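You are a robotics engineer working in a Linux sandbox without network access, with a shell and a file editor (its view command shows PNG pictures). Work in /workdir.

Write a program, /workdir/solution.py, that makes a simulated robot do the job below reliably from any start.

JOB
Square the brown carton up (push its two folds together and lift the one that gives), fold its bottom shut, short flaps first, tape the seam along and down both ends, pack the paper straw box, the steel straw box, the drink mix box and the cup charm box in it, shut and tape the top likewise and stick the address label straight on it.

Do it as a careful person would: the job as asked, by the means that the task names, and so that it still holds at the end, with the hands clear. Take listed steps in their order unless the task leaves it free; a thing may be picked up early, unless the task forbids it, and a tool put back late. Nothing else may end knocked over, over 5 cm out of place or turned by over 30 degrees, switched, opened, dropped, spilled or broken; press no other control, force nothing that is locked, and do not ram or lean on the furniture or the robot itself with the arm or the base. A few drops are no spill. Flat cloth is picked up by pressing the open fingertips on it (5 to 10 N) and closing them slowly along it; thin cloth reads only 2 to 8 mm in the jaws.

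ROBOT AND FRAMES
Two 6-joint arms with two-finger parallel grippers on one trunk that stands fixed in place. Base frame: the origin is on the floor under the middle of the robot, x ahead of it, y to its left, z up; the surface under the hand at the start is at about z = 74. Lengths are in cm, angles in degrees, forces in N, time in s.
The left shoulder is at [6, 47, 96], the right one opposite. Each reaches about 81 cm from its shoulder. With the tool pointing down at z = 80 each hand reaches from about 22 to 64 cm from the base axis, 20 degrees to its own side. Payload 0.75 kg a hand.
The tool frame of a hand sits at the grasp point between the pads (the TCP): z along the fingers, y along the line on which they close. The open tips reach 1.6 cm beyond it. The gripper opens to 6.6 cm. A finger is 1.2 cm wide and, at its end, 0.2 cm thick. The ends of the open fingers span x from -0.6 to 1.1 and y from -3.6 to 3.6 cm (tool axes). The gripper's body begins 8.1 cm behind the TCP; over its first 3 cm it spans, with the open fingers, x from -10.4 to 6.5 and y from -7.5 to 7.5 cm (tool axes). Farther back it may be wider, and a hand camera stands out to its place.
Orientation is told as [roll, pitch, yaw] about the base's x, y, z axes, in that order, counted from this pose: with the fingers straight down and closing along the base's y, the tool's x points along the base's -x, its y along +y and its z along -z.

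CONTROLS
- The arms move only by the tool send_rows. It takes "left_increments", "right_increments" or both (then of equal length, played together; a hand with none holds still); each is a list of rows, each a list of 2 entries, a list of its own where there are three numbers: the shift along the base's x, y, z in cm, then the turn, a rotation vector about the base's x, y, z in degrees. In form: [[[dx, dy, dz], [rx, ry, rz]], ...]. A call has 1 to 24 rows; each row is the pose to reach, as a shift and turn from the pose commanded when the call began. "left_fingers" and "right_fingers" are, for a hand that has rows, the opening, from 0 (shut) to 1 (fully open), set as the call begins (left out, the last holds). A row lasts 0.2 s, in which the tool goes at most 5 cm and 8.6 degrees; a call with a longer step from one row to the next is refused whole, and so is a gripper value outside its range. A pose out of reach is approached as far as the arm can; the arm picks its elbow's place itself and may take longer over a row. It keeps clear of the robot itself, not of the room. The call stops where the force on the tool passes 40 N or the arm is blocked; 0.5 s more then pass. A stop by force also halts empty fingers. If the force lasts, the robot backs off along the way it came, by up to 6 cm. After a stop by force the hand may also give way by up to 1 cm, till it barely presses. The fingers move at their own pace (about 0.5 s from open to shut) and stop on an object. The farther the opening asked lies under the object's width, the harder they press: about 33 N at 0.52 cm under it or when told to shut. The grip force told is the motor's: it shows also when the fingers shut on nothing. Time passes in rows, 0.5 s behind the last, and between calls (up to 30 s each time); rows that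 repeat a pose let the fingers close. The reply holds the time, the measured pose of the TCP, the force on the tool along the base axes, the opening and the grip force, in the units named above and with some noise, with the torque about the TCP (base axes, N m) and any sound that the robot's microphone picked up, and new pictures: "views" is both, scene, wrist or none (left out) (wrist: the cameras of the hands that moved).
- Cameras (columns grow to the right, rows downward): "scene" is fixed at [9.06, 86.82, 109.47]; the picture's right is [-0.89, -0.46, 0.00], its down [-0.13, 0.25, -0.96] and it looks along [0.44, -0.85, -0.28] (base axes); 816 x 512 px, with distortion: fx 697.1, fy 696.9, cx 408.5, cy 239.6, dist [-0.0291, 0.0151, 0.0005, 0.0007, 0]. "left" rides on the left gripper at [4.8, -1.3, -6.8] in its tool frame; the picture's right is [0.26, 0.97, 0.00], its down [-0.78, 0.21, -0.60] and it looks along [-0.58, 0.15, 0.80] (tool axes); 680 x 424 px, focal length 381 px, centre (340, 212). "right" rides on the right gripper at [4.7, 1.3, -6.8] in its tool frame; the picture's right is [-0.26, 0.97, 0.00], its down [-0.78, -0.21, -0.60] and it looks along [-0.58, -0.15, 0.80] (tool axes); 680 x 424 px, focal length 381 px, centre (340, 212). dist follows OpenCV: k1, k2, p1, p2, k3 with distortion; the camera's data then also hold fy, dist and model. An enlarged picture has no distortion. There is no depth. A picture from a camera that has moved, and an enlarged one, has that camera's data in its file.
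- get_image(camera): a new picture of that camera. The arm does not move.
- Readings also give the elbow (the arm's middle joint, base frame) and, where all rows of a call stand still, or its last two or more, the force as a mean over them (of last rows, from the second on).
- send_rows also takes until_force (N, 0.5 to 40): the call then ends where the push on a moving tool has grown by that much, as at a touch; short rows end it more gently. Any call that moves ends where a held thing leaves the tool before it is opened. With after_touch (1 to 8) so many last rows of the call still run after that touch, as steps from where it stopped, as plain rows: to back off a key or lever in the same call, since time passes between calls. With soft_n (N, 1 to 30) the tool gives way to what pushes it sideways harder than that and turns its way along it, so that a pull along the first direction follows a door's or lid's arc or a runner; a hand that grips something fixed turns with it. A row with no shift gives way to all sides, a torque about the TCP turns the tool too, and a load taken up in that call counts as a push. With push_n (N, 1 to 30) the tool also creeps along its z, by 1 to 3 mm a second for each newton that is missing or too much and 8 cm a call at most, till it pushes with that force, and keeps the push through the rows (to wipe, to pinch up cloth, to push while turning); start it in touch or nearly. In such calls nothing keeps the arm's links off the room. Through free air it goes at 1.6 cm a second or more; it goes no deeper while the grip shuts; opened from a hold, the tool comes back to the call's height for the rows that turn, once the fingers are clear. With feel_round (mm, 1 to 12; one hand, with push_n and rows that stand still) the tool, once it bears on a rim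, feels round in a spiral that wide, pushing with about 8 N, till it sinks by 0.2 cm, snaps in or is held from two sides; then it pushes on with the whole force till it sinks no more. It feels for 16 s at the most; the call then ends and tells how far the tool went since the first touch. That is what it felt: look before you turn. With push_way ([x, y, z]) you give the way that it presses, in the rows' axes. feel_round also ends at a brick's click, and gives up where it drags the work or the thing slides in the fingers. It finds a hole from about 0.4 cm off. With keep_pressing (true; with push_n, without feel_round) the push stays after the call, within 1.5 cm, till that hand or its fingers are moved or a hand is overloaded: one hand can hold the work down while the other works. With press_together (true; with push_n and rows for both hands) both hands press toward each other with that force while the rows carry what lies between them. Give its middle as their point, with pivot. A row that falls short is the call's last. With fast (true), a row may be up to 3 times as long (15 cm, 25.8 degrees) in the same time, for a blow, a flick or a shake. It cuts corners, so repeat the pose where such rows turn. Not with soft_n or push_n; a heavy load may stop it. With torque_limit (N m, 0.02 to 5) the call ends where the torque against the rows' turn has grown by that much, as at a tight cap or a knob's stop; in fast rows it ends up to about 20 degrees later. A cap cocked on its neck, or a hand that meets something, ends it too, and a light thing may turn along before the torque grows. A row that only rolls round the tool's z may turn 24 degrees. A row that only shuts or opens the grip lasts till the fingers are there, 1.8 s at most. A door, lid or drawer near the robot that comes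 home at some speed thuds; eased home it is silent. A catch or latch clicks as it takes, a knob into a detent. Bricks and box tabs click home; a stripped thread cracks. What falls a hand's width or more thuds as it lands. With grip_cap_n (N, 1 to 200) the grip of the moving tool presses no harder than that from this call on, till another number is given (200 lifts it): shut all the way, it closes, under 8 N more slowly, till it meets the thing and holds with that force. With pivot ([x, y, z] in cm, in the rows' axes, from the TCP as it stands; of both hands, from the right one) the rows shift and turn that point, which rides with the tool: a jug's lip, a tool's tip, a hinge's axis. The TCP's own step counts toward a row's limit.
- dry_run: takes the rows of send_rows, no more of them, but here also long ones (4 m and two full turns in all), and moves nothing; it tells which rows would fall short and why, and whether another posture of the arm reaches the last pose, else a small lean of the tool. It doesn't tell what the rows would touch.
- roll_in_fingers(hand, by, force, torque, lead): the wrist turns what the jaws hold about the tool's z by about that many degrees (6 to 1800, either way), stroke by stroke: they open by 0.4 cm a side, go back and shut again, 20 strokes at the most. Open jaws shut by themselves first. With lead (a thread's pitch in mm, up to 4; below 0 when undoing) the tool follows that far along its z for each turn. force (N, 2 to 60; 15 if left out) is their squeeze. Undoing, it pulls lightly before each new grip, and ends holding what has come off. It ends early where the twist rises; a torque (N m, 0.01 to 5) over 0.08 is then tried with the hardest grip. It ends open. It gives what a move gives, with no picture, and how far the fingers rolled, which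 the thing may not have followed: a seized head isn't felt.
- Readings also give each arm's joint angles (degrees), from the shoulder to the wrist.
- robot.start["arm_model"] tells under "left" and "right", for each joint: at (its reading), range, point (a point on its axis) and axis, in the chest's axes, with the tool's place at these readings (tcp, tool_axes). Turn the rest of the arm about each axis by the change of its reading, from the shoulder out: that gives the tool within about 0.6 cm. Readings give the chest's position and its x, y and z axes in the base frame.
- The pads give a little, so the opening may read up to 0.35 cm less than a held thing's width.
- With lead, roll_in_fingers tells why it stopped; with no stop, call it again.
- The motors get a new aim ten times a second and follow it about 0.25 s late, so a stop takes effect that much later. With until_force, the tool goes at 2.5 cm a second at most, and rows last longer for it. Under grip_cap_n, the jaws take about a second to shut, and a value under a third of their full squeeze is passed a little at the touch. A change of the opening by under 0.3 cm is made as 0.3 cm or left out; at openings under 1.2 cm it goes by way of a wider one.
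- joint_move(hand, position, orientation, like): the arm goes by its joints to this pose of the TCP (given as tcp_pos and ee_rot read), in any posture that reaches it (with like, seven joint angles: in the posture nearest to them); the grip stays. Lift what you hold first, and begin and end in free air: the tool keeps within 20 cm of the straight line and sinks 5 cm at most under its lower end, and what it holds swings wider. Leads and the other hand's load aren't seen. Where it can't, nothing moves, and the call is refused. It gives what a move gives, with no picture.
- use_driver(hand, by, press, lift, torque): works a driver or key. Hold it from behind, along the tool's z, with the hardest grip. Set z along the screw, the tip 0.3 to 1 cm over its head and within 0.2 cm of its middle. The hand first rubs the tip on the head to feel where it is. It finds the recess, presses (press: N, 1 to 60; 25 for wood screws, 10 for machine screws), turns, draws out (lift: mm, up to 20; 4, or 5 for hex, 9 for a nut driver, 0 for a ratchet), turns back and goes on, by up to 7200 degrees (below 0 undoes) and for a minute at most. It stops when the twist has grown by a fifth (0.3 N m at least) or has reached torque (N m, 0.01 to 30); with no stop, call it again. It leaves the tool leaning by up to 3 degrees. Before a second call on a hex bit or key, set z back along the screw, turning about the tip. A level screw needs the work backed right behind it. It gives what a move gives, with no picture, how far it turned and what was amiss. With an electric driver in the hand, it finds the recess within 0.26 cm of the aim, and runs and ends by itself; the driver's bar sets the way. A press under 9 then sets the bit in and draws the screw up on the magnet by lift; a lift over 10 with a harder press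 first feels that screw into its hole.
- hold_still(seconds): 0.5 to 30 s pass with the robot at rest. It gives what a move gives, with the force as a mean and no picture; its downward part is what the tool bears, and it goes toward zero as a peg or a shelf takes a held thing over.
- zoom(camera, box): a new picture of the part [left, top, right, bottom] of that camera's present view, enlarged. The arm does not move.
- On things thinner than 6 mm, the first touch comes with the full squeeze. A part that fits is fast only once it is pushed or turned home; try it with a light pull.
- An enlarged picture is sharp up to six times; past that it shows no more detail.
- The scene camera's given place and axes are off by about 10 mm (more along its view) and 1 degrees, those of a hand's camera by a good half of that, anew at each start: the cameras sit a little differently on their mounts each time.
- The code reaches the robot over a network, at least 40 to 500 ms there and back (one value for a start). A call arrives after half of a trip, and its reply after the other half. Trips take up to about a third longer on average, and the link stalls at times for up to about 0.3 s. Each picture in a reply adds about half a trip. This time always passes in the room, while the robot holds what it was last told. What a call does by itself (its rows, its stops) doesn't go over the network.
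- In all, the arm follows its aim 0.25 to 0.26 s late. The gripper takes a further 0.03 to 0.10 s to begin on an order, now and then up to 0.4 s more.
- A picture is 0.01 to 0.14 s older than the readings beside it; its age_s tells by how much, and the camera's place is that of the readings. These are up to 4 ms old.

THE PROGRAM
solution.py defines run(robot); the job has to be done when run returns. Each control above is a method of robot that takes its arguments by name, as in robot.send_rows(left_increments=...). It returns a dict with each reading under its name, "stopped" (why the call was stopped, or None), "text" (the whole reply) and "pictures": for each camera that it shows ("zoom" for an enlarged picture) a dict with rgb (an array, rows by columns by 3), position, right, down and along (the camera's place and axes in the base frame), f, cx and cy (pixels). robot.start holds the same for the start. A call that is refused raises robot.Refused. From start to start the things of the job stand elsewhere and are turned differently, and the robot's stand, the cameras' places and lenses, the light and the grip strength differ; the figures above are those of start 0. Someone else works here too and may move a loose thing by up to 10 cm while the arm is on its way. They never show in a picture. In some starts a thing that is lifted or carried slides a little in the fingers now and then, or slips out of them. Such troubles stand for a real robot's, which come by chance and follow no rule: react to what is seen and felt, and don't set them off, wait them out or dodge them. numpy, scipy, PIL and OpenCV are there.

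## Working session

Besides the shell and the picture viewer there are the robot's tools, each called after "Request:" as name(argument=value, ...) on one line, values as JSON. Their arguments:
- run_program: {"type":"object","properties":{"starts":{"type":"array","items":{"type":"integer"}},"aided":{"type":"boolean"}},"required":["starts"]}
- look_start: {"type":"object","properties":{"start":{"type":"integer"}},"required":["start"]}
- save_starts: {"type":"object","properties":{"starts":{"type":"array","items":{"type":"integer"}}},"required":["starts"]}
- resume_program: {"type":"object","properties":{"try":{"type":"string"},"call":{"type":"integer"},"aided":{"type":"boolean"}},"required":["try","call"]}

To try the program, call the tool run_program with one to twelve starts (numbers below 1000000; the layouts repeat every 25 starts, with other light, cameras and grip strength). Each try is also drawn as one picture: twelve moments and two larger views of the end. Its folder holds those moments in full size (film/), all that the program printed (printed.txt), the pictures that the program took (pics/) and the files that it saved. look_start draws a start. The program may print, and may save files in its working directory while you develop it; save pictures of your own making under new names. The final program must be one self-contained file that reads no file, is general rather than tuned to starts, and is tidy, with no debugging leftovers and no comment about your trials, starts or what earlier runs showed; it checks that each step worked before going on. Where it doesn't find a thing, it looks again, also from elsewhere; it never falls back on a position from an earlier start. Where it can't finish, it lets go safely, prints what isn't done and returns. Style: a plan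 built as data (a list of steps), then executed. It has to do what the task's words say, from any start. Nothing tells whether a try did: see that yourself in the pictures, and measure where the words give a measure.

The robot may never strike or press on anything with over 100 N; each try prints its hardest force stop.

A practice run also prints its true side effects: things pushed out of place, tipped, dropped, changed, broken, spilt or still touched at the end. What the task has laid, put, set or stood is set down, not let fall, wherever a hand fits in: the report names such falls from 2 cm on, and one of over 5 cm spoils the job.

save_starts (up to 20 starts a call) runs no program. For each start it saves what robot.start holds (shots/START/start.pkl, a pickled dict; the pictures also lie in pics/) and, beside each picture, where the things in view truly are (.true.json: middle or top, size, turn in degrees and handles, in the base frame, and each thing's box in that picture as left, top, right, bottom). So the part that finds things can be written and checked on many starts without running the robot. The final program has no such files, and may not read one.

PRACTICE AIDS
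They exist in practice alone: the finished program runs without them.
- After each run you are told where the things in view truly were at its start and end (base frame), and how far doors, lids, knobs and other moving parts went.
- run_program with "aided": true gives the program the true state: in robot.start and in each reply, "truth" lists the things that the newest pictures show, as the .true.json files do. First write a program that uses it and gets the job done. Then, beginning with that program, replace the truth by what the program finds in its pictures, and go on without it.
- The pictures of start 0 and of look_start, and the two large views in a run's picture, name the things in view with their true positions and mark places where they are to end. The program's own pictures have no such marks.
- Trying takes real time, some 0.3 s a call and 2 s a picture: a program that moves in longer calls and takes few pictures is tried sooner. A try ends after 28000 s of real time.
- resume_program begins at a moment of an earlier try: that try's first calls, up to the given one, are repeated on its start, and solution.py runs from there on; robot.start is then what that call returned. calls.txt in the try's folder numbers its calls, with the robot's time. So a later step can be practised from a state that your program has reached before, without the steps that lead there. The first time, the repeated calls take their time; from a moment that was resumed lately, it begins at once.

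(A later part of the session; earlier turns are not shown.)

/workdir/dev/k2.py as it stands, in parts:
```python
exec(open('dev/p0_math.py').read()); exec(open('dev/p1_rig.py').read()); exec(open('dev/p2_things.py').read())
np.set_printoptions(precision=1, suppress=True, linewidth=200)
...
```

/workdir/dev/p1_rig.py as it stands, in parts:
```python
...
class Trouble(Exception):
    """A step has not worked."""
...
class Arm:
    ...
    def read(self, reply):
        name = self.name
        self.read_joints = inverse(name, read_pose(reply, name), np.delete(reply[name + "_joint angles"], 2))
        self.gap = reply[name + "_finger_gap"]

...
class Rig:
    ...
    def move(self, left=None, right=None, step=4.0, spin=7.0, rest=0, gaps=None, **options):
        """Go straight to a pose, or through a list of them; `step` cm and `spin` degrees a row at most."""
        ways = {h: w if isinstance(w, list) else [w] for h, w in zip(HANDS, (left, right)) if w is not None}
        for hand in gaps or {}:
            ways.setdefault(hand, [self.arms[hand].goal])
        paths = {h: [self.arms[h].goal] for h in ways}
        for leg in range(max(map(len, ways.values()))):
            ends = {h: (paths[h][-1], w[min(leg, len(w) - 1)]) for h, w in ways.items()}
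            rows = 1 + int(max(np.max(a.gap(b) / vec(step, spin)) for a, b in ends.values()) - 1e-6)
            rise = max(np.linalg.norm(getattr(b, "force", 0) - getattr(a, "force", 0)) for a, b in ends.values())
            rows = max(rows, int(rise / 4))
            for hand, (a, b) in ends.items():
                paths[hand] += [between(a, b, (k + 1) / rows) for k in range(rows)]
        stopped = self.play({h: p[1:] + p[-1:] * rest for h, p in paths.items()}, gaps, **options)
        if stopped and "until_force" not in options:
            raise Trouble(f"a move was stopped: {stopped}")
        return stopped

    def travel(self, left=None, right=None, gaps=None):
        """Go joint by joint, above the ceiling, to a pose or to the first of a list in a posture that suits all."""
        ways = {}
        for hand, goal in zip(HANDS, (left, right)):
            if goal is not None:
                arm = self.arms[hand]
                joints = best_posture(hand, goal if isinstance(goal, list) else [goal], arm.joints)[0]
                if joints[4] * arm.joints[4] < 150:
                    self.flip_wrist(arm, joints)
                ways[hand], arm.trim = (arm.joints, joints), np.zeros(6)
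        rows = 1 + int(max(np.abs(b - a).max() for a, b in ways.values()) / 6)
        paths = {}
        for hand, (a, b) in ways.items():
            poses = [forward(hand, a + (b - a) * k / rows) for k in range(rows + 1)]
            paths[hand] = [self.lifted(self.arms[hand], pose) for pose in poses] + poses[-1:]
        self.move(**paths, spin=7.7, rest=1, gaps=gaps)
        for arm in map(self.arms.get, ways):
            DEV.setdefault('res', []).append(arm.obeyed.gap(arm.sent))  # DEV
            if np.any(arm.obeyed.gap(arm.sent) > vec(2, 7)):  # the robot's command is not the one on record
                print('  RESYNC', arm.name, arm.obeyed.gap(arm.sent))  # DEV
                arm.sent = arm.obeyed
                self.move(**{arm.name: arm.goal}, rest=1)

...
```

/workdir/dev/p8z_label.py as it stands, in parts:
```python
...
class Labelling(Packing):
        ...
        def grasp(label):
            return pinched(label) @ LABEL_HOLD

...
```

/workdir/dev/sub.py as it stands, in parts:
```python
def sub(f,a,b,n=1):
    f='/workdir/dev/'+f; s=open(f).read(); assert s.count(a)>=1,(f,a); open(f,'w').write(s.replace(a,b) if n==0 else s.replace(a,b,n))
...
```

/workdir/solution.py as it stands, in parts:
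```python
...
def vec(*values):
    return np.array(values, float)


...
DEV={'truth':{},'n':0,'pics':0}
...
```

```bash
cd /workdir && cat dev/p8z_label.py && cat dev/p9_plan.py
```

```text
# ---------------------------------------------------------------- labelling

LABEL_BITE, LABEL_DIP = 1.5, 20  # how far the fingers reach over the label's end, and how steeply
LABEL_HOLD = at_tip(-0.5 * Y, aim(X, Y))  # the tool in the frame of the pinched end: x along the label, z out of its face
LABEL_FREE = LABEL[0] - LABEL_BITE


def pinched(label, rise=0.0):
    """The frame of the pinched end, when the label's other end lies in place and this one is raised by an angle."""
    return label @ Pose(LABEL[0] / 2 * X + LABEL_FREE * vec(-cosd(rise), 0, sind(rise)), turn(Y, LABEL_DIP))


def hanging_label_blocks(end, droop):
    """The label hangs from its pinched end, which the upper finger partly hides."""
    half, stiff = LABEL[1] / 2, LABEL[0] / 4 - LABEL_BITE
    return [Block(end @ Pose(stiff * X, turn(Y, droop)), (0, -half, -0.02), (LABEL_FREE - stiff, half, 0), "white"),
            Block(end, (-LABEL_BITE, -half, -0.02), (stiff, half, 0), "white"), Block(end, (-8, -2, 0), (0.3, 1.5, 1.5), None)]


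class Labelling(Packing):
    """The steps with the address label."""

    def label_place(self):
        """As on the instruction card: along the seam, in the middle of one half of the top."""
        return self.carton.upright() @ level((-2.9, 0, TOP), 90)

    def take_label(self):
        """Pinch the end that stands out over the feeder's edge, and peel the label off."""
        def grasp(label):
            return pinched(label) @ LABEL_HOLD

        def standoffs(label):
            carry = [grasp(label.toward(self.label_place(), share)) for share in np.linspace(0, 1, 7)]
            return [grasp(label) + label.r @ vec(-5, 5, 9)] + carry

        rig = self.rig
        if self.held == "label":
            return
        self.slide_carton(max(self.label.p[1] + 22, -12), 2.5)
        rig.travel(left=PARK["left"])
        label = self.label = self.hover("right", label_blocks, self.find_label(self.label), standoffs, self.find_label)
        rig.move(right=[grasp(label) + label.r @ vec(-5, 0, 9), grasp(label) @ Pose(-4 * Z)], rest=1, gaps=dict(right=2.8))
        rig.settle("right")
        for back in (0.3, 0.8, 1.3, 1.8):
            if rig.move(right=grasp(label) - back * label.r[:, 0], step=0.5, rest=1, until_force=20):
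                continue
            rig.grip(rows=6, right=0)
            print('  pinch', back, rig.right.gap)  # DEV
            if rig.right.gap < 0.34:
                break
            rig.grip(right=1.2)
        else:
            raise Trouble("the fingers catch the feeder's edge along with the label")
        self.held = "label"
        rig.move(right=[grasp(label) + label.r @ vec(*way) for way in ((-1.5, 0, 1.8), (-2.5, 0, 7), (-3, 0, 13))], step=0.9)

    def return_label(self):
        """Lay the label back on its feeder."""
        rig, grasp = self.rig, pinched(self.label) @ LABEL_HOLD
        rig.move(right=[grasp + 12 * Z, grasp + 0.5 * Z], step=1.5, spin=4, rest=1)
        self.held = None
        rig.grip(right=1.2)
        rig.move(right=[rig.right.goal + self.label.r @ vec(*way) for way in ((-4, 0, 0), (-8, 0, 10))], step=0.6)

    def sight_label(self):
        """Hold the label over its place and see from the left how it hangs."""
        def build(numbers):
            blocks = hanging_label_blocks(end @ level((*numbers[:2], 0), numbers[2]), numbers[3])
            return [(view.camera, blocks) for view in views]

        def overlap(numbers):
            return match(views, build(numbers)[0][1])

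        rig, views = self.rig, []
        rig.move(right=pinched(self.label_place()) @ LABEL_HOLD + 10 * Z, step=2, spin=4, rest=2)
        end = rig.right.pose @ LABEL_HOLD.inv()
        for sight in [(-70, 52, 36), (-105, 50, 36), (-50, 62, 36), (-90, 40, 36)]:
            views.append(self.eyes.look("left", end @ (5 * X), *sight))
            if len(views) > 1:
                rough = max((vec(0, 0, yaw, droop) for yaw in range(-24, 25, 6) for droop in (8, 18, 28)), key=overlap)
                numbers, _, support = fit_edges(views, build, rough, vec(0.7, 0.7, 5, 8))
                dbg('held', numbers=numbers.round(1), support=support, views=views, built=build(numbers))  # DEV
                if support > 0.5:
                    self.hold, self.droop = level((*numbers[:2], 0), numbers[2]).inv() @ LABEL_HOLD, numbers[3]
                    return
        self.held = None
        raise Trouble("the label is not seen in the hand")

    def dab(self, along):
        """The left fingertips' way down onto the label at a place along it, and off again."""
        tips = self.label_place() @ at_tip(vec(along, 0, 0.2), lean(-X, 35))
        return [tips + 1.5 * Z, tips, *[Push(tips, -10 * Z)] * 3, tips, tips + 1.5 * Z]

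    def stick_label(self):
        """Set the free end down, lay the label back from there, and hold it down while the fingers slide off its glue."""
        rig = self.rig
        self.carton_is_there()
        label, hanging = self.label_place(), LABEL_DIP + 0.87 * self.droop
        rig.move(right=[pinched(label, hanging) @ self.hold + lift * Z for lift in (4, 1.5)], step=1.5, rest=2)
        rig.settle("right")
        rig.move(right=[pinched(label, rise) @ self.hold for rise in np.linspace(hanging, 5, 4)], step=0.5, rest=1)
        rig.travel(left=self.dab(4.2)[0] + 5 * Z, gaps=dict(left=3.5))
        rig.move(left=self.dab(4.2)[0], rest=1)
        rig.settle("left")
        rig.move(left=self.dab(4.2) + self.dab(1.4)[:4], step=1, rest=1)
        self.held = None
        rig.move(right=rig.right.goal + 0.4 * Z, gaps=dict(right=1.2), rest=3)
        rig.move(right=rig.right.goal - 4 * label.r[:, 0], step=0.4)
        rig.move(right=rig.right.goal + label.r @ vec(-8, 0, 10), step=2)
        rig.move(left=self.dab(1.4)[-2:], step=1)
        rig.travel(right=PARK["right"])
        lsee(self, 'off', at=label.p)  # DEV

    def press_label(self):
        """Press it down all over, from the middle toward each end, in three widths of the hand."""
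        rig = self.rig
        rig.travel(left=self.dab(0)[0] + 3 * Z)
        for gap in (0, 3, 5.8):
            rig.move(left=self.dab(0.8)[0], gaps=dict(left=gap), rest=3)
            rig.move(left=[goal for along in (0.8, -0.8, -2.2, -3.6, -5, 2.2, 3.6, 5) for goal in self.dab(along)], step=1.2)
        rig.move(left=rig.left.goal + 8 * Z)
        lsee(self, 'pressed', at=self.label_place().p)  # DEV

    def check_label(self):
        self.find_carton()
        wanted = self.label_place()
        found = self.search("label", "left", label_blocks, wanted, [(-90, 75, 32), (-60, 55, 34), (-110, 55, 34)], 4, 12)
        if np.any(wanted.gap(found) > vec(2, 5)):
            raise Trouble("the label is not straight in its place")


# ---------------------------------------------------------------- the plan

# A stage that goes wrong is begun anew, unless its proof shows it done; its steps pass over what they find done.
Stage = namedtuple("Stage", "name steps proof needed", defaults=(None, True))


def shutting(end, y, slack):
    folding = [("slide_carton", y, slack), ("fold_short_flaps", end), ("fold_long_flaps", end), ("crease_long_flaps", end)]
    taping = [("slide_carton", -18), ("take_gun",), ("tack_seam", end), ("tape_seam",), ("put_gun",)]
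    return [Stage(f"fold the {end} shut", folding),
            Stage(f"tape the {end}", taping, proof=("check_tape",)),
            Stage(f"have the gun back in its place after the {end}", [("fetch_gun",)], needed=False)]


PLAN = [
    Stage("find the things", [("calibrate",), ("survey",)]),
    Stage("square the carton up", [("align",), ("open_carton",), ("square_carton",)]),
    Stage("stand it bottom up", [("stand_carton",)]),
    *shutting("bottom", -5, 6),
    Stage("turn it over", [("turn_over",)]),
    Stage("spread its top flaps", [("splay_flaps",)]),
    *[Stage(f"pack the {name}", [("take_box", name), ("stow_box", name)], proof=("check_packed", name)) for name in STOWAGE],
    *shutting("top", -1, 2.6),
    Stage("stick the label on", [("take_label",), ("sight_label",), ("stick_label",)]),
    Stage("press the label down", [("press_label",), ("check_label",)]),
]
ATTEMPTS = 5


class Job(Labelling):
    """Carries the plan out."""

    def withdraw(self):
        """Let go of the card, back the hands out of the work and lay down the gun or a box that they carry."""
        rig = self.rig
        busy = "left" if self.held in GOODS else self.held and "right"
        if busy and self.held != "label" and rig.arms[busy].gap < 1:
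            self.lost[self.held] = rig.arms[busy].pose @ (10 * Z * (busy == "right"))
            self.held = busy = rig.right.load = None
        for hand, arm in rig.arms.items():
            pose = Pose(arm.goal.p, arm.goal.r)
            if hand != busy and (pose @ HAND_OUTLINE)[:, 2].min() < rig.ceiling:
                rig.move(**{hand: pose}, gaps={hand: min(arm.gap + 1.5, FULL_GAP)}, rest=2, grip_cap_n=200)
                pose = pose @ Pose(-5 * Z)
            rig.move(**{hand: [pose, rig.lifted(arm, pose, 4 * (hand == busy))]}, step=2)
        if self.held == "tape gun":
            rig.travel(left=PARK["left"])
            self.put_gun()
        elif self.held in GOODS:
            self.return_box()

    def review(self):
        """See how the carton is now."""
        if self.carton:
            standing = abs(self.carton.pose.r[2, 2]) > 0.9
            upper = "top" if self.carton.pose.r[2, 2] > 0 else "bottom"
            self.find_carton([(wall, upper) for wall in WALLS if standing], ["left"] if self.held else HANDS)

    def works(self, steps):
        try:
            for name, *arguments in steps:
                if dev_step(self, name, arguments): continue  # DEV
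                getattr(self, name)(*arguments)
        except (Trouble, ValueError, self.rig.robot.Refused) as trouble:
            print(f"  {trouble}")
            dev_trouble(self, trouble)  # DEV
            return False
        return True

    def do_stage(self, stage):
        proof = [stage.proof] if stage.proof else []
        for attempt in range(ATTEMPTS):
            if attempt and not self.works([("withdraw",), ("review",)]):
                continue
            if attempt and proof and self.works(proof) or self.works(stage.steps + proof):
                return True
        return False

    def finish(self):
        """Let go of everything and take the hands clear."""
        for _ in range(2):
            self.works([("withdraw",)])
            if self.held == "label":
                self.works([("return_label",)])
            if not self.held and self.works([("park",)]):
                return

    def park(self):
        self.rig.travel(**PARK)


def run(robot):
    job, undone = Job(robot), [stage.name for stage in PLAN]
    for stage in PLAN:
        if dev_stage(stage.name): undone.remove(stage.name); continue  # DEV
        print(stage.name)
        if job.do_stage(stage):
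            undone.remove(stage.name)
        elif stage.needed or not job.works([("withdraw",)]):
            break
    job.finish()
    print("Not done: " + "; ".join(undone) + "." if undone else "The job is done.")
```

```bash
cd /workdir && ls runs | tail -30; ls runs/117_*2009*/ 2>/dev/null | head; grep -l "until_force" runs/117_*/calls.txt | wc -l; grep -h "until_force" runs/117_*/calls.txt | cut -c1-260 | head -40
```

```text
112_start1022
112_start1023
113_start1009
113_start1016
113_start411
113_start413
113_start417
113_start424
114_start1016
115_start1009
115_start1016
115_start402
116_start1016
116_start405
117_start2000
117_start2001
117_start2003
117_start2005
117_start2006
117_start2008
117_start2009
117_start2010
117_start2013
117_start2016
117_start2019
117_start2024
118_start2009
118_start2013
119_start2005
119_start2009
calls.txt
film
film.png
pics
printed.txt
solution.py
0
```

```bash
cd /workdir && cat dev/q4.py; for d in runs/119_*; do echo $d; cat $d/printed.txt | cut -c1-400 | head -40; done
```

```text
DEV['quiet']=0.; DEV['tofile']=0
def run(robot):
    j=begin(robot); DEV['tofile']=1
    j.calibrate(); j.survey(); DEV['tofile']=0
    r=j.rig
    r.travel(**PARK); st(r,'park')
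    at=level((26,-30,TABLE),0)
    r.travel(right=at@at_tip(vec(4,-14,12),lean(X,5))); r.move(right=at@at_tip(vec(4,-14,12),lean(X,5)))
    q=j.carton.footing()@at_tip(vec(0,-6,3),lean(X,5))
    r.travel(right=q+8*Z); r.move(right=q)
    print('left before',r.left.pose.p)
    print(r.move(right=q-5*Z,step=.5,until_force=12))
    o=r.note(r.robot.send_rows(left_increments=[[[0,0,3],[0,0,0]],[[0,0,0],[0,0,0]]]+[[[0,0,0],[0,0,0]]]*3)); print('left after stop, same command',r.left.pose.p)
    r.move(right=q+12*Z); r.travel(**PARK); st(r,'park')
    r.left.sent=r.left.sent-4*Z
    r.travel(left=PARK['left']+2*X); st(r,'after planted offset')
    j.slide_carton=lambda *a,**k: None
    j.label_place=lambda: level((34,-12,84),90)
    j.take_label(); j.sight_label()
    R=np.array(DEV['res']); print(np.sort(R[:,0])[-12:],np.sort(R[:,1])[-12:],np.median(R,axis=0),len(R))
runs/119_start2005
park #64 | l p=[ 29.8  46.  107.9] e=[-0.2 -0.  -0.1] er=[ 0. -0. -0.] g=6.6 m=32 | r p=[ 29.7 -46.  108. ] e=[-0.3 -0.  -0. ] er=[ 0. -0.  1.] g=6.6 m=32
left before [ 29.66  45.94 107.84]
   >> #70 stopped in row 8 (right hand): the force on the tool changed by as much as was asked; the commanded pose now lies on the row's line, as far along as the tool got
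stopped in row 8 (right hand): the force on the tool changed by as much as was asked; the commanded pose now lies on the row's line, as far along as the tool got
left after stop, same command [ 29.73  45.93 107.88]
   >> #72 right hand out of reach, approached as far as the arm can: row 2 (row 2: joint 2 at its end (1 is at the shoulder); short by 1.0 cm and 0.0 degrees)
park #73 | l p=[ 30.   45.9 108.4] e=[ 0.  -0.1  0.4] er=[-0. -0. -0.] g=6.6 m=32 | r p=[ 30.6 -44.6 106.7] e=[ 0.6  1.4 -1.3] er=[ 3. -3.  0.] g=6.6 m=32
  RESYNC left (np.float64(4.392773395324794), np.float64(0.7186852386988192))
after planted offset #75 | l p=[ 32.4  46.  108.2] e=[0.4 0.  0.2] er=[-0. -0. -1.] g=6.6 m=33 | r p=[ 30.6 -44.6 106.7] e=[ 0.6  1.4 -1.3] er=[ 3. -3.  0.] g=6.6 m=32
label #78 sup=0.92 p=[ 54.6 -22.3  81.5] yaw=6.8  err=[ 0.5 -0.2  0. ] -0.2
hover #82 sup=0.84 p=[ 54.6 -22.5  81.5] yaw=6.8
  pinch 0.3 0.0
held #92 sup=0.82 numbers=[ 0.2  0.1 -0.6 15.5]
[0.33 0.34 0.34 0.37 0.37 0.38 0.4  0.43 0.48 1.97 1.98 4.39] [0.72 0.75 0.75 0.77 0.77 0.78 0.78 0.84 0.9  0.9  3.3  3.74] [0.26 0.56] 41
runs/119_start2009
park #65 | l p=[ 29.7  45.8 107.9] e=[-0.3 -0.2 -0.1] er=[ 0. -0. -0.] g=6.61 m=32 | r p=[ 30.  -46.  107.7] e=[ 0.  -0.  -0.3] er=[-0. -0.  1.] g=6.61 m=32
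left before [ 29.67  45.89 107.84]
   >> #70 stopped in row 7 (right hand): the force on the tool changed by as much as was asked; the commanded pose now lies on the row's line, as far along as the tool got
stopped in row 7 (right hand): the force on the tool changed by as much as was asked; the commanded pose now lies on the row's line, as far along as the tool got
left after stop, same command [ 29.84  45.89 108.1 ]
park #73 | l p=[ 30.   46.  108.4] e=[-0.   0.   0.4] er=[-0. -1.  0.] g=6.61 m=32 | r p=[ 30.4 -45.6 109.5] e=[0.4 0.4 1.5] er=[ 1. -1.  0.] g=6.61 m=32
  RESYNC left (np.float64(4.466936887580457), np.float64(0.850000954275634))
after planted offset #75 | l p=[ 32.4  46.1 108.2] e=[0.4 0.1 0.2] er=[-0.  0.  0.] g=6.61 m=33 | r p=[ 30.3 -45.7 109.4] e=[0.3 0.3 1.4] er=[ 1. -1.  0.] g=6.61 m=32
label #78 sup=0.85 p=[ 50.5 -36.3  81.5] yaw=-3.5  err=[-0.5  0.1  0. ] -0.5
hover #82 sup=0.43 p=[ 50.8 -36.4  81.5] yaw=-3.6
  pinch 0.3 0.02
held #94 sup=0.98 numbers=[-0.4 -0.   0.  11.7]
[0.32 0.33 0.34 0.38 0.39 0.4  0.4  0.42 0.5  1.35 1.55 4.47] [0.68 0.7  0.73 0.75 0.76 0.8  0.8  0.85 0.85 0.9  1.24 1.53] [0.27 0.49] 41
```

```bash
cd /workdir && head -5 runs/117_start2009/calls.txt | cut -c1-300; grep -h -i "stop" runs/117_*/calls.txt | cut -c1-260 | head -20; grep -h "" runs/117_*/printed.txt | grep "^  " | sort | uniq -c | sort -rn | cut -c1-250
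```

```text
1 4.5 s send_rows
2 9.0 s send_rows
3 9.1 s get_image
4 15.0 s send_rows
5 17.5 s send_rows
      5   the paper straw box is not between the fingers
      4   the paper straw box is not seen in the carton
      3   the fingers catch the feeder's edge along with the label
      2   the steel straw box is not seen in the carton
      2   the steel straw box is not between the fingers
      1   the tape does not cover the seam and both ends
      1   the flat carton does not slide into place
      1   the carton has not stayed open
      1   a move was stopped: stopped in row 6 (right hand): the held thing left the tool; the commanded pose is now the measured one
      1   a move was stopped: stopped in row 17 (right hand): the held thing left the tool; the commanded pose is now the measured one
      1   a move was stopped: stopped in row 11 (right hand): the held thing left the tool; the commanded pose is now the measured one
```

```bash
cd /workdir && python3 - <<'E'
exec(open('/workdir/dev/sub.py').read())
sub('dev/p8z_label.py','''            if rig.move(right=grasp(label) - back * label.r[:, 0], step=0.5, rest=1, until_force=20):
                continue
''','''            rig.move(right=grasp(label) - back * label.r[:, 0], step=0.5, rest=1)
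''')
sub('dev/p1_rig.py','''        if stopped and "until_force" not in options:
            raise Trouble(f"a move was stopped: {stopped}")
        return stopped
''','''        if stopped:
            raise Trouble(f"a move was stopped: {stopped}")
''')
sub('dev/p1_rig.py','> vec(2, 7))','> vec(1.3, 4.5))')
E
cat dev/sub.py; grep -n "= rig.move\|= self.rig.move\|if rig.move\|if self.rig.move\|if not rig.move\|\.play(" dev/p*.py; cat dev/final.py; python3 dev/final.py; diff keep/final2.py solution.py
```

```text
def sub(f,a,b,n=1):
    f='/workdir/dev/'+f; s=open(f).read(); assert s.count(a)>=1,(f,a); open(f,'w').write(s.replace(a,b) if n==0 else s.replace(a,b,n))
def cut(f,a,b,new):
    f='/workdir/dev/'+f; s=open(f).read(); i=s.index(a); j=s.index(b,i+len(a)) if b else len(s); open(f,'w').write(s[:i]+new+s[j:])
dev/p1_rig.py:206:        stopped = self.play({h: p[1:] + p[-1:] * rest for h, p in paths.items()}, gaps, **options)
dev/p8z_label.py:47:            if rig.move(right=grasp(label) - back * label.r[:, 0], step=0.5, rest=1, until_force=20):
"""Build the final solution.py and lint it."""
import ast, builtins, glob, re, sys
src = "".join(open(f).read() for f in sorted(glob.glob('/workdir/dev/p[0-9]*.py')))
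lines = [l for l in src.splitlines() if not re.search(r'# (DEV|TMP)\b', l)]
src = "\n".join(lines) + "\n"
out = sys.argv[1] if len(sys.argv) > 1 else '/workdir/solution.py'
open(out, 'w').write(src)
tree = ast.parse(src)
defined, used, attrs_def, attrs_used = set(dir(builtins)), {}, {}, set()
top = {}
for n in ast.walk(tree):
    if isinstance(n, ast.Name):
        if isinstance(n.ctx, ast.Load): used.setdefault(n.id, n.lineno)
        else: defined.add(n.id)
    elif isinstance(n, (ast.FunctionDef, ast.ClassDef)): defined.add(n.name); top[n.name] = n.lineno
    elif isinstance(n, ast.arg): defined.add(n.arg)
    elif isinstance(n, ast.alias): defined.add(n.asname or n.name); top[n.asname or n.name] = 0
    elif isinstance(n, ast.ExceptHandler) and n.name: defined.add(n.name)
    elif isinstance(n, ast.Attribute):
        if isinstance(n.ctx, ast.Load): attrs_used.add(n.attr)
        else: attrs_def[n.attr] = n.lineno
    elif isinstance(n, ast.Constant) and isinstance(n.value, str): attrs_used.add(n.value)
for n in tree.body:
    if isinstance(n, ast.Assign):
        for t in ast.walk(n):
            if isinstance(t, ast.Name) and isinstance(t.ctx, ast.Store) and t.id.isupper(): top[t.id] = n.lineno
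print('undefined:', {k: v for k, v in used.items() if k not in defined})
print('unused top:', {k: v for k, v in top.items() if k not in used and k not in attrs_used and not k.startswith('__')})
print('unused attrs:', {k: v for k, v in attrs_def.items() if k not in attrs_used})
for f in ast.walk(tree):
    if isinstance(f, ast.FunctionDef):
        st = {n.id for n in ast.walk(f) if isinstance(n, ast.Name) and isinstance(n.ctx, ast.Store)} | {a.arg for a in f.args.args}
        ld = {n.id for n in ast.walk(f) if isinstance(n, ast.Name) and isinstance(n.ctx, ast.Load)}
        if st - ld - {'_', 'self'}: print('unused local', f.name, st - ld - {'_', 'self'})
print(len(lines), 'lines; longest', max(map(len, lines)), '; >130:', sum(len(l) > 130 for l in lines))
undefined: {}
unused top: {'run': 1963}
unused attrs: {}
unused local standoffs {'at'}
1972 lines; longest 145 ; >130: 20
264a265,269
>     @property
>     def obeyed(self):
>         """The command that the readings point to, while the hand is in free air."""
>         return forward(self.name, self.read_joints + self.lead)
> 
323,328d327
<             for hand in commands:
<                 arm = self.arms[hand]
<                 if reply["stopped"]:
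<                     arm.stand()
<                 elif re.search(rf"{hand} hand out of reach.*\b{len(part)}\b", reply["text"]):
<                     arm.sent = forward(hand, arm.read_joints + arm.lead)
329a329,330
>                 for arm in self.arms.values():  # a stop also resets the hand that had no rows
>                     arm.stand()
330a332,334
>             for hand in commands:
>                 if re.search(rf"{hand} hand out of reach.*\b{len(part)}\b", reply["text"]):
>                     self.arms[hand].sent = self.arms[hand].obeyed
379a384,387
>         for arm in map(self.arms.get, ways):
>             if np.any(arm.obeyed.gap(arm.sent) > vec(2, 7)):  # the robot's command is not the one on record
>                 arm.sent = arm.obeyed
>                 self.move(**{arm.name: arm.goal}, rest=1)
1786c1794
<             if rig.right.gap < 0.12:
---
>             if rig.right.gap < 0.34:Traceback (most recent call last):
  File "<stdin>", line 2, in <module>
  File "<string>", line 2, in sub
FileNotFoundError: [Errno 2] No such file or directory: '/workdir/dev/dev/p8z_label.py'
```

```bash
cd /workdir && python3 - <<'E'
exec(open('/workdir/dev/sub.py').read())
sub('p8z_label.py','''            if rig.move(right=grasp(label) - back * label.r[:, 0], step=0.5, rest=1, until_force=20):
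                continue
''','''            rig.move(right=grasp(label) - back * label.r[:, 0], step=0.5, rest=1)
''')
sub('p1_rig.py','''        if stopped and "until_force" not in options:
            raise Trouble(f"a move was stopped: {stopped}")
        return stopped
''','''        if stopped:
            raise Trouble(f"a move was stopped: {stopped}")
''')
sub('p1_rig.py','> vec(2, 7))','> vec(1.3, 4.5))')
E
python3 dev/final.py; diff keep/final2.py solution.py; grep -n "\.travel(" solution.py | cut -c1-170
```

```text
undefined: {}
unused top: {'run': 1961}
unused attrs: {}
unused local standoffs {'at'}
1970 lines; longest 145 ; >130: 20
264a265,269
>     @property
>     def obeyed(self):
>         """The command that the readings point to, while the hand is in free air."""
>         return forward(self.name, self.read_joints + self.lead)
> 
323,328d327
<             for hand in commands:
<                 arm = self.arms[hand]
<                 if reply["stopped"]:
<                     arm.stand()
<                 elif re.search(rf"{hand} hand out of reach.*\b{len(part)}\b", reply["text"]):
<                     arm.sent = forward(hand, arm.read_joints + arm.lead)
329a329,330
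>                 for arm in self.arms.values():  # a stop also resets the hand that had no rows
>                     arm.stand()
330a332,334
>             for hand in commands:
>                 if re.search(rf"{hand} hand out of reach.*\b{len(part)}\b", reply["text"]):
>                     self.arms[hand].sent = self.arms[hand].obeyed
360c364
<         if stopped and "until_force" not in options:
---
>         if stopped:
362d365
<         return stopped
379a383,386
>         for arm in map(self.arms.get, ways):
>             if np.any(arm.obeyed.gap(arm.sent) > vec(1.3, 4.5)):  # the robot's command is not the one on record
>                 arm.sent = arm.obeyed
>                 self.move(**{arm.name: arm.goal}, rest=1)
1783,1784c1790
<             if rig.move(right=grasp(label) - back * label.r[:, 0], step=0.5, rest=1, until_force=20):
<                 continue
---
>             rig.move(right=grasp(label) - back * label.r[:, 0], step=0.5, rest=1)
1786c1792
<             if rig.right.gap < 0.12:
---
>             if rig.right.gap < 0.34:
888:                self.rig.travel(**{hand: min(choice, key=lambda entry: entry[0])[1]}, gaps={hand: FULL_GAP})
909:                self.rig.travel(**{hand: viewpoint})
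911:            self.rig.travel(**{hand: PARK[hand]})
986:        self.rig.travel(**PARK, gaps=dict(left=FULL_GAP, right=FULL_GAP))
997:        self.rig.travel(right=PARK["right"])
1000:        self.rig.travel(left=PARK["left"])
1017:            self.rig.travel(**{hand: standoff(pose)}, gaps={hand: FULL_GAP})
1024:                self.rig.travel(**{hand: standoff(pose)})
1067:            self.rig.travel(**goals, gaps={hand: FULL_GAP for hand in goals})
1071:                self.rig.travel(**standoffs())
1208:        rig.travel(right=PARK["right"])
1291:        rig.travel(right=[pinch("right", first["right"], 8) + 4 * Z] + roll("right", first["right"], 80), gaps=dict(right=3.5))
1449:        rig.travel(right=grasp + 15 * Z, gaps=dict(right=FULL_GAP))
1451:        rig.travel(right=over(36, 0))
1475:            rig.travel(right=Pose(self.gun_home @ vec(-8, 0, 33), lean(X, 40)))
1563:        rig.travel(left=[holder(8.5), holder(0)])
1583:        rig.travel(left=[holder(5), holder(0)], gaps=dict(left=0))
1785:        rig.travel(left=PARK["left"])
1844:        rig.travel(left=self.dab(4.2)[0] + 5 * Z, gaps=dict(left=3.5))
1853:        rig.travel(right=PARK["right"])
1858:        rig.travel(left=self.dab(0)[0] + 3 * Z)
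1918:            rig.travel(left=PARK["left"])
1958:        self.rig.travel(**PARK)
```

```bash
cd /workdir && sed -n 1425,1620p solution.py
```

```text
        across, propped = unit(np.cross(Z, gun.r[:, 0])), -np.degrees(np.arcsin(gun.r[2, 0]))
        nose = gun @ (GUN_NOSE * vec(1, 1, gun.r[2, 2]))
        rig.move(right=grasp + 4.5 * Z, rest=1, gaps=dict(right=width + 3))
        rig.settle("right")
        rig.move(right=grasp, step=2, rest=1)
        rig.grip(right=0)
        if not -0.4 < rig.right.gap - width < 0.8:
            self.lost["tape gun"] = gun.p
            raise Trouble("the gun's handle is not between the fingers")
        self.held, self.hold = "tape gun", gun_hold(vec(-9, -1.6, -0.9, 0, 110, 0))
        self.gun_home = self.gun_home or level((*gun.p[:2], TABLE + GUN_REST), gun.yaw)
        rig.move(right=[Pose(grasp.turned(turn(across, angle), nose).p, grasp.r) for angle in np.linspace(0, 55 - propped, 5)[1:]],
                 step=1.5, rest=1)
        rig.right.load = (10 * Z, GUN_WEIGHT)
        rig.move(right=rig.right.goal + 13 * Z - 10 * np.cross(across, Z), step=2)

    def lay_gun_over(self):
        """Lift a gun that has come to stand on its edge, and tip it onto its side near its place."""
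        def over(height, tilt, camera_side=Y):
            return level((45, self.label.p[1] - 27, TABLE + height), 40) @ Pose(r=lean(X, tilt, camera_side))

        rig, face = self.rig, self.gun.r[:, 2]
        along = np.cross(Z, face)
        grasp = Pose(self.gun @ vec(-7.7, -1.7, 0), aim(face * face[2] - Z, along * np.sign(along @ vec(-1, 0.5, 0))))
        rig.travel(right=grasp + 15 * Z, gaps=dict(right=FULL_GAP))
        self.lift_gun(grasp, 3.2)
        rig.travel(right=over(36, 0))
        rig.move(right=[over(26, 65), over(11, 70)], step=2, spin=5, rest=1)
        self.held = rig.right.load = None
        self.lost["tape gun"] = rig.right.pose @ (10 * Z)
        rig.grip(right=FULL_GAP)
        rig.move(right=[over(11, 70, -Z), over(26, 60, -Z)], step=2, spin=4)
        self.gun = self.find_fallen("tape gun", "right", hanging_gun_blocks)

    def take_gun(self):
        """Take the gun so that it hangs from the fingers like a pen."""
        def grasp_of(gun):
            face = np.sign(gun.r[2, 2])
            return Pose(gun @ (GUN_GRASP.p * vec(1, 1, face)), aim(-Z + gun.r[:, 1] * gun.r[2, 1], -face * gun.r[:, 0]))

        rig = self.rig
        if "tape gun" in self.lost:
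            self.gun = self.find_fallen("tape gun", "right", hanging_gun_blocks)
        if abs(self.gun.r[2, 1]) > 0.7:
            self.lay_gun_over()
        gun = self.gun = self.hover("right", gun_model(self.gun), self.gun, lambda at: grasp_of(at) + 15 * Z, self.find_gun)
        self.lift_gun(grasp_of(gun), 2)
        high = rig.right.goal
        rig.move(right=high.turned(turn(high.r[:, 1], -40 * (gun.r[2, 2] > 0)), high.p), step=2, spin=4, rest=3)
        if np.any(self.gun_home.gap(gun) > vec(12, 40)):
            rig.travel(right=Pose(self.gun_home @ vec(-8, 0, 33), lean(X, 40)))

    def fetch_gun(self):
        """Put the gun back if it has slipped out."""
        if "tape gun" in self.lost or np.any(self.gun_home.gap(self.gun) > vec(12, 20)):
            self.take_gun()
            self.put_gun()

    def put_gun(self):
        """Stand the nose where it lay and lower the handle round it, so that the gun swings back in the fingers."""
        def tilted(angle):
            return home.turned(turn(home.r[:, 1], angle), home @ GUN_NOSE) + 0.5 * sind(angle) * Z

        def lowered(angle):
            axes = first.toward(home @ GUN_GRASP, 1 - angle / 72).r
            return Pose(tilted(angle) @ (self.hold @ PAD) - axes @ PAD, axes)

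        rig, home = self.rig, self.gun_home
        first = tilted(72) @ self.hold
        rig.move(right=[first + max(12, rig.right.goal.p[2] - first.p[2]) * Z, first + 4 * Z], step=3, spin=5, rest=1)
        rig.settle("right")
        rig.move(right=first, step=1, rest=1)
        rig.right.load = None
        rig.move(right=[lowered(angle) for angle in range(64, -1, -8)], step=1.2, spin=4, rest=2)
        self.held = None
        rig.grip(right=5)
        rig.move(right=rig.right.goal + 14 * Z)
        self.lost["tape gun"] = home.p
        self.gun = self.find_gun(home)
        del self.lost["tape gun"]
        if np.any(home.gap(self.gun) > vec(3.5, 20)):
            raise Trouble("the gun is not back in its place")

    def rolling(self, at, y, z, normal, slant, force=0, room=0):
        """The tool's goal for the roller on the carton at (y, z), whose face there looks `normal` degrees from left to up."""
        away = vec(0, cosd(normal), sind(normal))
        gun = at @ gun_on(vec(0, y, z) + (ROLLER_RADIUS + room) * away, slant)
        tool, push = gun @ self.hold, -force * at.r @ away
        twist = (np.cross(push, gun @ GUN_ROLLER - tool.p) + np.cross(GUN_WEIGHT * Z, gun @ GUN_ROLL - tool.p)) @ at.r[:, 0] / 100
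        flex = np.sign(twist) * np.interp(abs(twist), [0.3, 0.8, 1.5], [0, 5.5, 6.3])
        return Push(tool.turned(turn(at.r[:, 0], -flex), tool.p), push, self.hold.inv() @ GUN_ROLLER)

    def sight_gun(self, clearance):
        """Hold the gun over the seam and see from the left how it hangs."""
        rig, before = self.rig, self.carton.pose
        self.eyes.look("left", before.p, -55, 52, 48)
        if not self.carton_is_there() and np.any(before.gap(self.carton.pose) > vec(2, 6)):
            raise Trouble("the carton has left the place for taping")
        at = self.carton.upright()
        over = self.rolling(at, -3, TOP, 90, 35, room=clearance)
        rig.move(right=[rig.right.goal + max(0, over.p[2] + 2 - rig.right.goal.p[2]) * Z, over], step=3, spin=5, rest=2)
        views = []
        for heading, dip in [(-65, 30), (-88, 26), (-110, 28), (-80, 45), (-100, 40)]:
            views.append(self.eyes.look("left", at @ vec(0, -4, TOP + clearance + 3), heading, dip, 38, rolls=(-20, 0, 20, 160, 180, 200)))
            if len(views) > 2:
                hold, overlap = fit_hold(views, rig.right.pose, self.carton)
                if overlap > 0.2:
                    self.hold = hold
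                    return
        raise Trouble("the gun is not seen in the hand")

    def stroke(self, at, points):
        """Roll through points on the carton, making up at each for the soft arm's straying and for the face's true depth."""
        arm, strayed, depth = self.rig.right, 0.0, 0.0
        for y, z, normal, slant, force, *room in points:
            goal = self.rolling(at, y, z, normal, slant, force, *room)
            inward, depth = -at.r @ vec(0, cosd(normal), sind(normal)), depth if force else 0.0
            self.rig.move(right=Push(goal - strayed * at.r[:, 0] + depth * inward, goal.force, goal.point), step=0.7, spin=2.5, rest=1)
            miss = arm.pose @ goal.point - goal @ goal.point
            strayed = np.clip(strayed + 0.8 * miss @ at.r[:, 0], -2, 2)
            depth = np.clip(depth + 0.8 * (miss @ inward - depth), -1.5, 2) if force else 0.0

    def tear_off(self, at):
        """Draw the gun up from the right end until the tape parts at the blade."""
        self.rig.move(right=[self.rolling(at, -END, -0.8, 180, 52, room=2.5), self.rolling(at, -END, TOP + 4, 180, 40, room=5),
                             self.rolling(at, -END, TOP + 8, 180, 35, room=5)], step=1.2, spin=4, rest=1)

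    def tack_seam(self, end):
        """With the long flaps held down, tape the right half of the seam, which keeps them shut."""
        def holder(height):
            return at @ at_tip(vec(0, 6.5, TOP + height), lean(-Y, 41))

        flaps = [(wall, end) for wall in LONG]
        if min(self.carton.flaps[flap] for flap in flaps) > 78:
            return
        self.sight_gun(8)
        rig, at = self.rig, self.carton.upright()
        rig.move(right=self.rolling(at, -7, TOP, 90, 42, room=8), spin=5)
        rig.travel(left=[holder(8.5), holder(0)])
        rig.settle("left")
        rig.move(left=[holder(0.3), Push(holder(0.3), -13 * Z)], step=1.2, rest=1)
        rig.move(right=self.rolling(at, -1, TOP, 90, 40, room=2.5), step=2)
        self.stroke(at, MIDWAY + RIGHT_LEG)
        self.tear_off(at)
        rig.move(left=[holder(0.3), holder(8.5)], step=1.5)
        self.set_carton(self.carton.bent({(wall, end): 90 for wall in WALLS}))
        self.find_carton(flaps, ["left"])
        if min(self.carton.flaps[flap] for flap in flaps) < 78:
            raise Trouble("the tape does not hold the flaps")

    def tape_seam(self):
        """One strip up the left end, along the seam and down the right end, with the carton held beside the seam."""
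        def holder(height):
            return at @ at_tip(vec(-5.5, 5, TOP + height), lean(turn(Z, -25) @ X, 47) @ turn(Z, 30))

        self.sight_gun(4)
        rig, at = self.rig, self.carton.upright()
        rig.move(right=self.rolling(at, -7, TOP, 90, 42, room=6), spin=5)
        rig.travel(left=[holder(5), holder(0)], gaps=dict(left=0))
        rig.settle("left")
        rig.move(left=[holder(0.7), Push(holder(0.7), -23 * Z)], step=1, rest=1)
        rig.move(right=[self.rolling(at, END, TOP, 90, 20, room=3), self.rolling(at, END, TOP, 0, 13, room=2.5),
                        self.rolling(at, END, 0.5, 0, 10, room=2)], step=2, spin=4)
        self.stroke(at, LEFT_LEG + RIGHT_LEG)
        self.tear_off(at)
        rig.move(left=[holder(0.7), holder(6)], step=1.5)

    def check_tape(self):
        """Look along the seam from both ends: it has to show the tape's colour all the way and down both walls."""
        self.find_carton()
        at = self.carton.upright()
        spots = [(y, TOP, Z) for y in range(-10, 11, 2)] + [(side * END, z, side * Y) for side in (-1, 1) for z in (4, 3, 2)]
        for heading, dip in [(90, 42), (65, 32), (110, 55)]:
            for hand in HANDS:
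                view = self.eyes.look(hand, at @ (3 * Z), -SIDE[hand] * heading, dip, 37)
                spots = [spot for spot in spots if not shows_tape(view, at, *spot)]
            if not spots:
                return
        raise Trouble("the tape does not cover the seam and both ends")


# ---------------------------------------------------------------- packing

# Where each box goes across the carton, the hand's roll, and the box that it lies on. The ends stay low for the flaps.
STOWAGE = {"paper straw box": (-2.7, 9, None), "steel straw box": (2.7, -9, None),
           "drink mix box": (3.2, -12, "steel straw box"), "cup charm box": (-3.0, 10, "paper straw box")}
CARTON_FLOOR = TABLE + 0.72


class Packing(Taping):
    """The steps that fill the carton."""

    def turn_over(self):
        """Lift the carton between the open hands, roll it round its length and set it on its taped bottom.

        The fingertips hold only while they stand nearly square to the end walls.
```

```bash
cd /workdir && cp solution.py keep/final3.py && python3 -c "import ast;ast.parse(open('solution.py').read())" && grep -c "DEV\|dbg\|open(" solution.py
```

```text
0
```

Request:
run_program(starts=[2005,3005,3009,3013,3015,3018,3021,3002,3007,3012,3014,3023], aided=false)

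```text
start 2005: the program ran to its end; ended at 1675 s after 837 calls; force stops 0; side effects: none; picture: runs/120_start2005/film.png
truly, at the start (base frame, cm): brown carton middle [46.0, 8.9, 74.2], turned -86.0 degrees; paper straw box middle [42.1, 50.8, 76.0], turned 7.0 degrees; brown carton inside top [41.8, 8.6, 81.3], turned -86.0 degrees; steel straw box middle [42.9, 43.6, 75.6], turned 7.0 degrees; drink mix box middle [48.9, 36.9, 76.2], turned 7.0 degrees; cup charm box middle [38.6, 35.7, 75.9], turned 7.0 degrees; address label middle [54.1, -22.1, 81.5], turned -83.0 degrees; white goods tray middle [42.9, 43.5, 74.6], turned -83.0 degrees; brown carton left bottom flap middle [37.7, 11.8, 74.8], turned to 0.0 degrees (shut 90.0, open 0.0); brown carton left wall middle [45.7, 12.4, 74.8], turned to 2.0 degrees (shut 90.0, open 0.0); brown carton front bottom flap middle [37.6, 8.2, 74.2], turned to 0.0 degrees (shut 90.0, open 0.0); brown carton back bottom flap middle [38.7, -5.7, 75.1], turned to 0.0 degrees (shut 90.0, open 0.0); brown carton right bottom flap middle [39.3, -9.2, 74.4], turned to -0.0 degrees (shut 90.0, open 0.0); brown carton left top flap middle [53.7, 13.0, 74.8], turned to 0.0 degrees (shut 90.0, open 0.0); brown carton back wall middle [47.0, -5.1, 75.1], turned to 178.0 degrees (shut 90.0, open 0.0); brown carton front top flap middle [54.3, 9.5, 74.2], turned to 0.0 degrees (shut 90.0, open 0.0)
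truly, at the end (base frame, cm): brown carton middle [46.4, -0.2, 79.0], turned -90.0 degrees; address label middle [36.3, -0.2, 84.0], turned 0.0 degrees; white goods tray middle [42.9, 43.5, 74.6], turned -83.0 degrees; red tape gun middle [46.1, -37.9, 76.9], turned -1.0 degrees
truly, parts that move: brown carton left bottom flap turns from 90 (shut) to 0 (open) degrees: 0 at the start, 0 to 132.6 on the way, 89.7 at the end; brown carton left wall turns from 90 (shut) to 0 (open) degrees: 2 at the start, 2 to 92.7 on the way, 89.6 at the end; brown carton front bottom flap turns from 90 (shut) to 0 (open) degrees: 0 at the start, 0 to 90.3 on the way, 90 at the end; brown carton back bottom flap turns from 90 (shut) to 0 (open) degrees: 0 at the start, -1.7 to 90.3 on the way, 90 at the end; brown carton right bottom flap turns from 90 (shut) to 0 (open) degrees: -0 at the start, -0.1 to 133.1 on the way, 89.7 at the end; brown carton left top flap turns from 90 (shut) to 0 (open) degrees: 0 at the start, 0 to 133.5 on the way, 90 at the end; brown carton back wall turns from 90 (shut) to 0 (open) degrees: 178 at the start, 45 to 178 on the way, 90.4 at the end; brown carton front top flap turns from 90 (shut) to 0 (open) degrees: 0 at the start, -99.9 to 90.3 on the way, 90.2 at the end
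find the things
square the carton up
  the carton has not stayed open
  the carton has not stayed open
stand it bottom up
fold the bottom shut
tape the bottom
have the gun back in its place after the bottom
turn it over
spread its top flaps
pack the paper straw box
pack the steel straw box
pack the drink mix box
pack the cup charm box
fold the top shut
tape the top
have the gun back in its place after the top
stick the label on
press the label down
The job is done.

start 3005: the program ran to its end; ended at 1731 s after 740 calls; force stops 0; side effects: none; picture: runs/120_start3005/film.png
truly, at the start (base frame, cm): brown carton middle [46.0, 8.9, 74.2], turned -86.0 degrees; paper straw box middle [42.1, 50.8, 76.0], turned 7.0 degrees; brown carton inside top [41.8, 8.6, 81.3], turned -86.0 degrees; steel straw box middle [42.9, 43.6, 75.6], turned 7.0 degrees; drink mix box middle [48.9, 36.9, 76.2], turned 7.0 degrees; cup charm box middle [38.6, 35.7, 75.9], turned 7.0 degrees; address label middle [54.1, -22.1, 81.5], turned -83.0 degrees; red tape gun middle [45.7, -38.5, 76.9], turned 0.0 degrees; white goods tray middle [42.9, 43.5, 74.6], turned -83.0 degrees; brown carton left bottom flap middle [37.7, 11.8, 74.8], turned to 0.0 degrees (shut 90.0, open 0.0); brown carton left wall middle [45.7, 12.4, 74.8], turned to 2.0 degrees (shut 90.0, open 0.0); brown carton front bottom flap middle [37.6, 8.2, 74.2], turned to 0.0 degrees (shut 90.0, open 0.0); brown carton left top flap middle [53.7, 13.0, 74.8], turned to 0.0 degrees (shut 90.0, open 0.0); brown carton front top flap middle [54.3, 9.5, 74.2], turned to 0.0 degrees (shut 90.0, open 0.0); brown carton back bottom flap middle [38.7, -5.7, 75.1], turned to 0.0 degrees (shut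 90.0, open 0.0); brown carton back wall middle [47.0, -5.1, 75.1], turned to 178.0 degrees (shut 90.0, open 0.0)
truly, at the end (base frame, cm): brown carton middle [46.1, 0.0, 79.0], turned -91.0 degrees; address label middle [36.1, 0.2, 84.0], turned -2.0 degrees; white goods tray middle [42.9, 43.5, 74.6], turned -83.0 degrees; red tape gun middle [45.7, -38.4, 76.9], turned 0.0 degrees
truly, parts that move: brown carton left bottom flap turns from 90 (shut) to 0 (open) degrees: 0 at the start, 0 to 132.8 on the way, 89.7 at the end; brown carton left wall turns from 90 (shut) to 0 (open) degrees: 2 at the start, 2 to 135 on the way, 88.6 at the end; brown carton front bottom flap turns from 90 (shut) to 0 (open) degrees: 0 at the start, -0.2 to 90.3 on the way, 90 at the end; brown carton left top flap turns from 90 (shut) to 0 (open) degrees: 0 at the start, 0 to 133.2 on the way, 90 at the end; brown carton front top flap turns from 90 (shut) to 0 (open) degrees: 0 at the start, -96.3 to 90.3 on the way, 90.1 at the end; brown carton back bottom flap turns from 90 (shut) to 0 (open) degrees: 0 at the start, -1.3 to 90.3 on the way, 90 at the end; brown carton back wall turns from 90 (shut) to 0 (open) degrees: 178 at the start, 45 to 178 on the way, 91.4 at the end; brown carton back top flap turns from 90 (shut) to 0 (open) degrees: 0 at the start, -108.6 to 90.3 on the way, 90.3 at the end
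find the things
square the carton up
stand it bottom up
fold the bottom shut
tape the bottom
have the gun back in its place after the bottom
turn it over
spread its top flaps
pack the paper straw box
pack the steel straw box
pack the drink mix box
pack the cup charm box
fold the top shut
tape the top
have the gun back in its place after the top
stick the label on
press the label down
The job is done.

start 3009: the program ran to its end; ended at 1558 s after 760 calls; force stops 0; side effects: none; picture: runs/120_start3009/film.png
truly, at the start (base frame, cm): brown carton middle [42.4, -5.9, 74.2], turned -82.0 degrees; paper straw box middle [46.2, 36.5, 76.0], turned -7.0 degrees; brown carton inside top [38.3, -6.5, 81.3], turned -82.0 degrees; steel straw box middle [45.3, 29.3, 75.6], turned -7.0 degrees; drink mix box middle [49.5, 21.3, 76.2], turned -7.0 degrees; cup charm box middle [39.2, 22.6, 75.9], turned -7.0 degrees; address label middle [51.0, -36.4, 81.5], turned -93.0 degrees; white goods tray middle [45.2, 29.2, 74.6], turned -97.0 degrees; brown carton back bottom flap middle [36.1, -20.9, 75.1], turned to 0.0 degrees (shut 90.0, open 0.0); brown carton front bottom flap middle [34.1, -7.1, 74.2], turned to 0.0 degrees (shut 90.0, open 0.0); brown carton left bottom flap middle [34.0, -3.6, 74.8], turned to 0.0 degrees (shut 90.0, open 0.0); brown carton back wall middle [44.4, -19.8, 75.1], turned to 178.0 degrees (shut 90.0, open 0.0); brown carton right bottom flap middle [37.0, -24.4, 74.4], turned to -0.0 degrees (shut 90.0, open 0.0); brown carton left wall middle [41.9, -2.4, 74.8], turned to 2.0 degrees (shut 90.0, open 0.0); brown carton right wall middle [44.9, -23.3, 74.4], turned to 2.0 degrees (shut 90.0, open 0.0);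 brown carton left top flap middle [49.8, -1.3, 74.8], turned to 0.0 degrees (shut 90.0, open 0.0)
truly, at the end (base frame, cm): brown carton middle [44.2, -12.1, 79.0], turned -90.0 degrees; address label middle [34.0, -12.0, 84.0], turned 1.0 degrees; red tape gun middle [44.8, -54.4, 76.9], turned 15.0 degrees; brown carton right top flap middle [37.1, -19.3, 83.4], turned to 90.0 degrees (shut 90.0, open 0.0); brown carton right wall middle [37.1, -22.8, 79.0], turned to 89.8 degrees (shut 90.0, open 0.0); label feeder middle [53.6, -36.5, 77.7], turned -93.0 degrees; brown carton back top flap middle [33.4, -12.2, 83.8], turned to 90.3 degrees (shut 90.0, open 0.0); brown carton front top flap middle [40.6, -12.1, 83.8], turned to 90.2 degrees (shut 90.0, open 0.0); brown carton back wall middle [29.8, -12.2, 79.0], turned to 90.2 degrees (shut 90.0, open 0.0)
truly, parts that move: brown carton back bottom flap turns from 90 (shut) to 0 (open) degrees: 0 at the start, -1.2 to 90.3 on the way, 90 at the end; brown carton front bottom flap turns from 90 (shut) to 0 (open) degrees: 0 at the start, -1 to 90.3 on the way, 90 at the end; brown carton left bottom flap turns from 90 (shut) to 0 (open) degrees: 0 at the start, 0 to 133.4 on the way, 89.7 at the end; brown carton back wall turns from 90 (shut) to 0 (open) degrees: 178 at the start, 45 to 178 on the way, 90.2 at the end; brown carton right bottom flap turns from 90 (shut) to 0 (open) degrees: -0 at the start, -0.1 to 132.7 on the way, 89.7 at the end; brown carton left wall turns from 90 (shut) to 0 (open) degrees: 2 at the start, 2 to 92.6 on the way, 89.8 at the end; brown carton right wall turns from 90 (shut) to 0 (open) degrees: 2 at the start, 2 to 135 on the way, 89.8 at the end; brown carton left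 top flap turns from 90 (shut) to 0 (open) degrees: 0 at the start, 0 to 133.6 on the way, 90 at the end
find the things
square the carton up
stand it bottom up
fold the bottom shut
tape the bottom
have the gun back in its place after the bottom
turn it over
spread its top flaps
pack the paper straw box
pack the steel straw box
pack the drink mix box
pack the cup charm box
fold the top shut
tape the top
have the gun back in its place after the top
stick the label on
press the label down
The job is done.

start 3013: the program ran to its end; ended at 1548 s after 755 calls; force stops 0; side effects: none; picture: runs/120_start3013/film.png
truly, at the start (base frame, cm): brown carton middle [46.0, -6.5, 74.2], turned -75.0 degrees; paper straw box middle [42.8, 36.5, 76.0], turned -4.0 degrees; brown carton inside top [41.9, -7.6, 81.3], turned -75.0 degrees; steel straw box middle [42.4, 29.3, 75.6], turned -4.0 degrees; drink mix box middle [47.1, 21.6, 76.2], turned -4.0 degrees; cup charm box middle [36.7, 22.2, 75.9], turned -4.0 degrees; address label middle [52.9, -37.4, 81.5], turned -88.0 degrees; brown carton front bottom flap middle [37.9, -8.7, 74.2], turned to 0.0 degrees (shut 90.0, open 0.0); brown carton left bottom flap middle [37.3, -5.2, 74.8], turned to 0.0 degrees (shut 90.0, open 0.0); brown carton back bottom flap middle [41.5, -22.2, 75.1], turned to 0.0 degrees (shut 90.0, open 0.0); brown carton left wall middle [45.0, -3.1, 74.8], turned to 2.0 degrees (shut 90.0, open 0.0); brown carton right bottom flap middle [42.8, -25.5, 74.4], turned to -0.0 degrees (shut 90.0, open 0.0); brown carton back wall middle [49.6, -20.0, 75.1], turned to 178.0 degrees (shut 90.0, open 0.0); white goods tray middle [42.4, 29.2, 74.6], turned -94.0 degrees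; brown carton right wall middle [50.5, -23.5, 74.4], turned to 2.0 degrees (shut 90.0, open 0.0); brown carton left top flap middle [52.8, -1.1, 74.8], turned to 0.0 degrees (shut 90.0, open 0.0)
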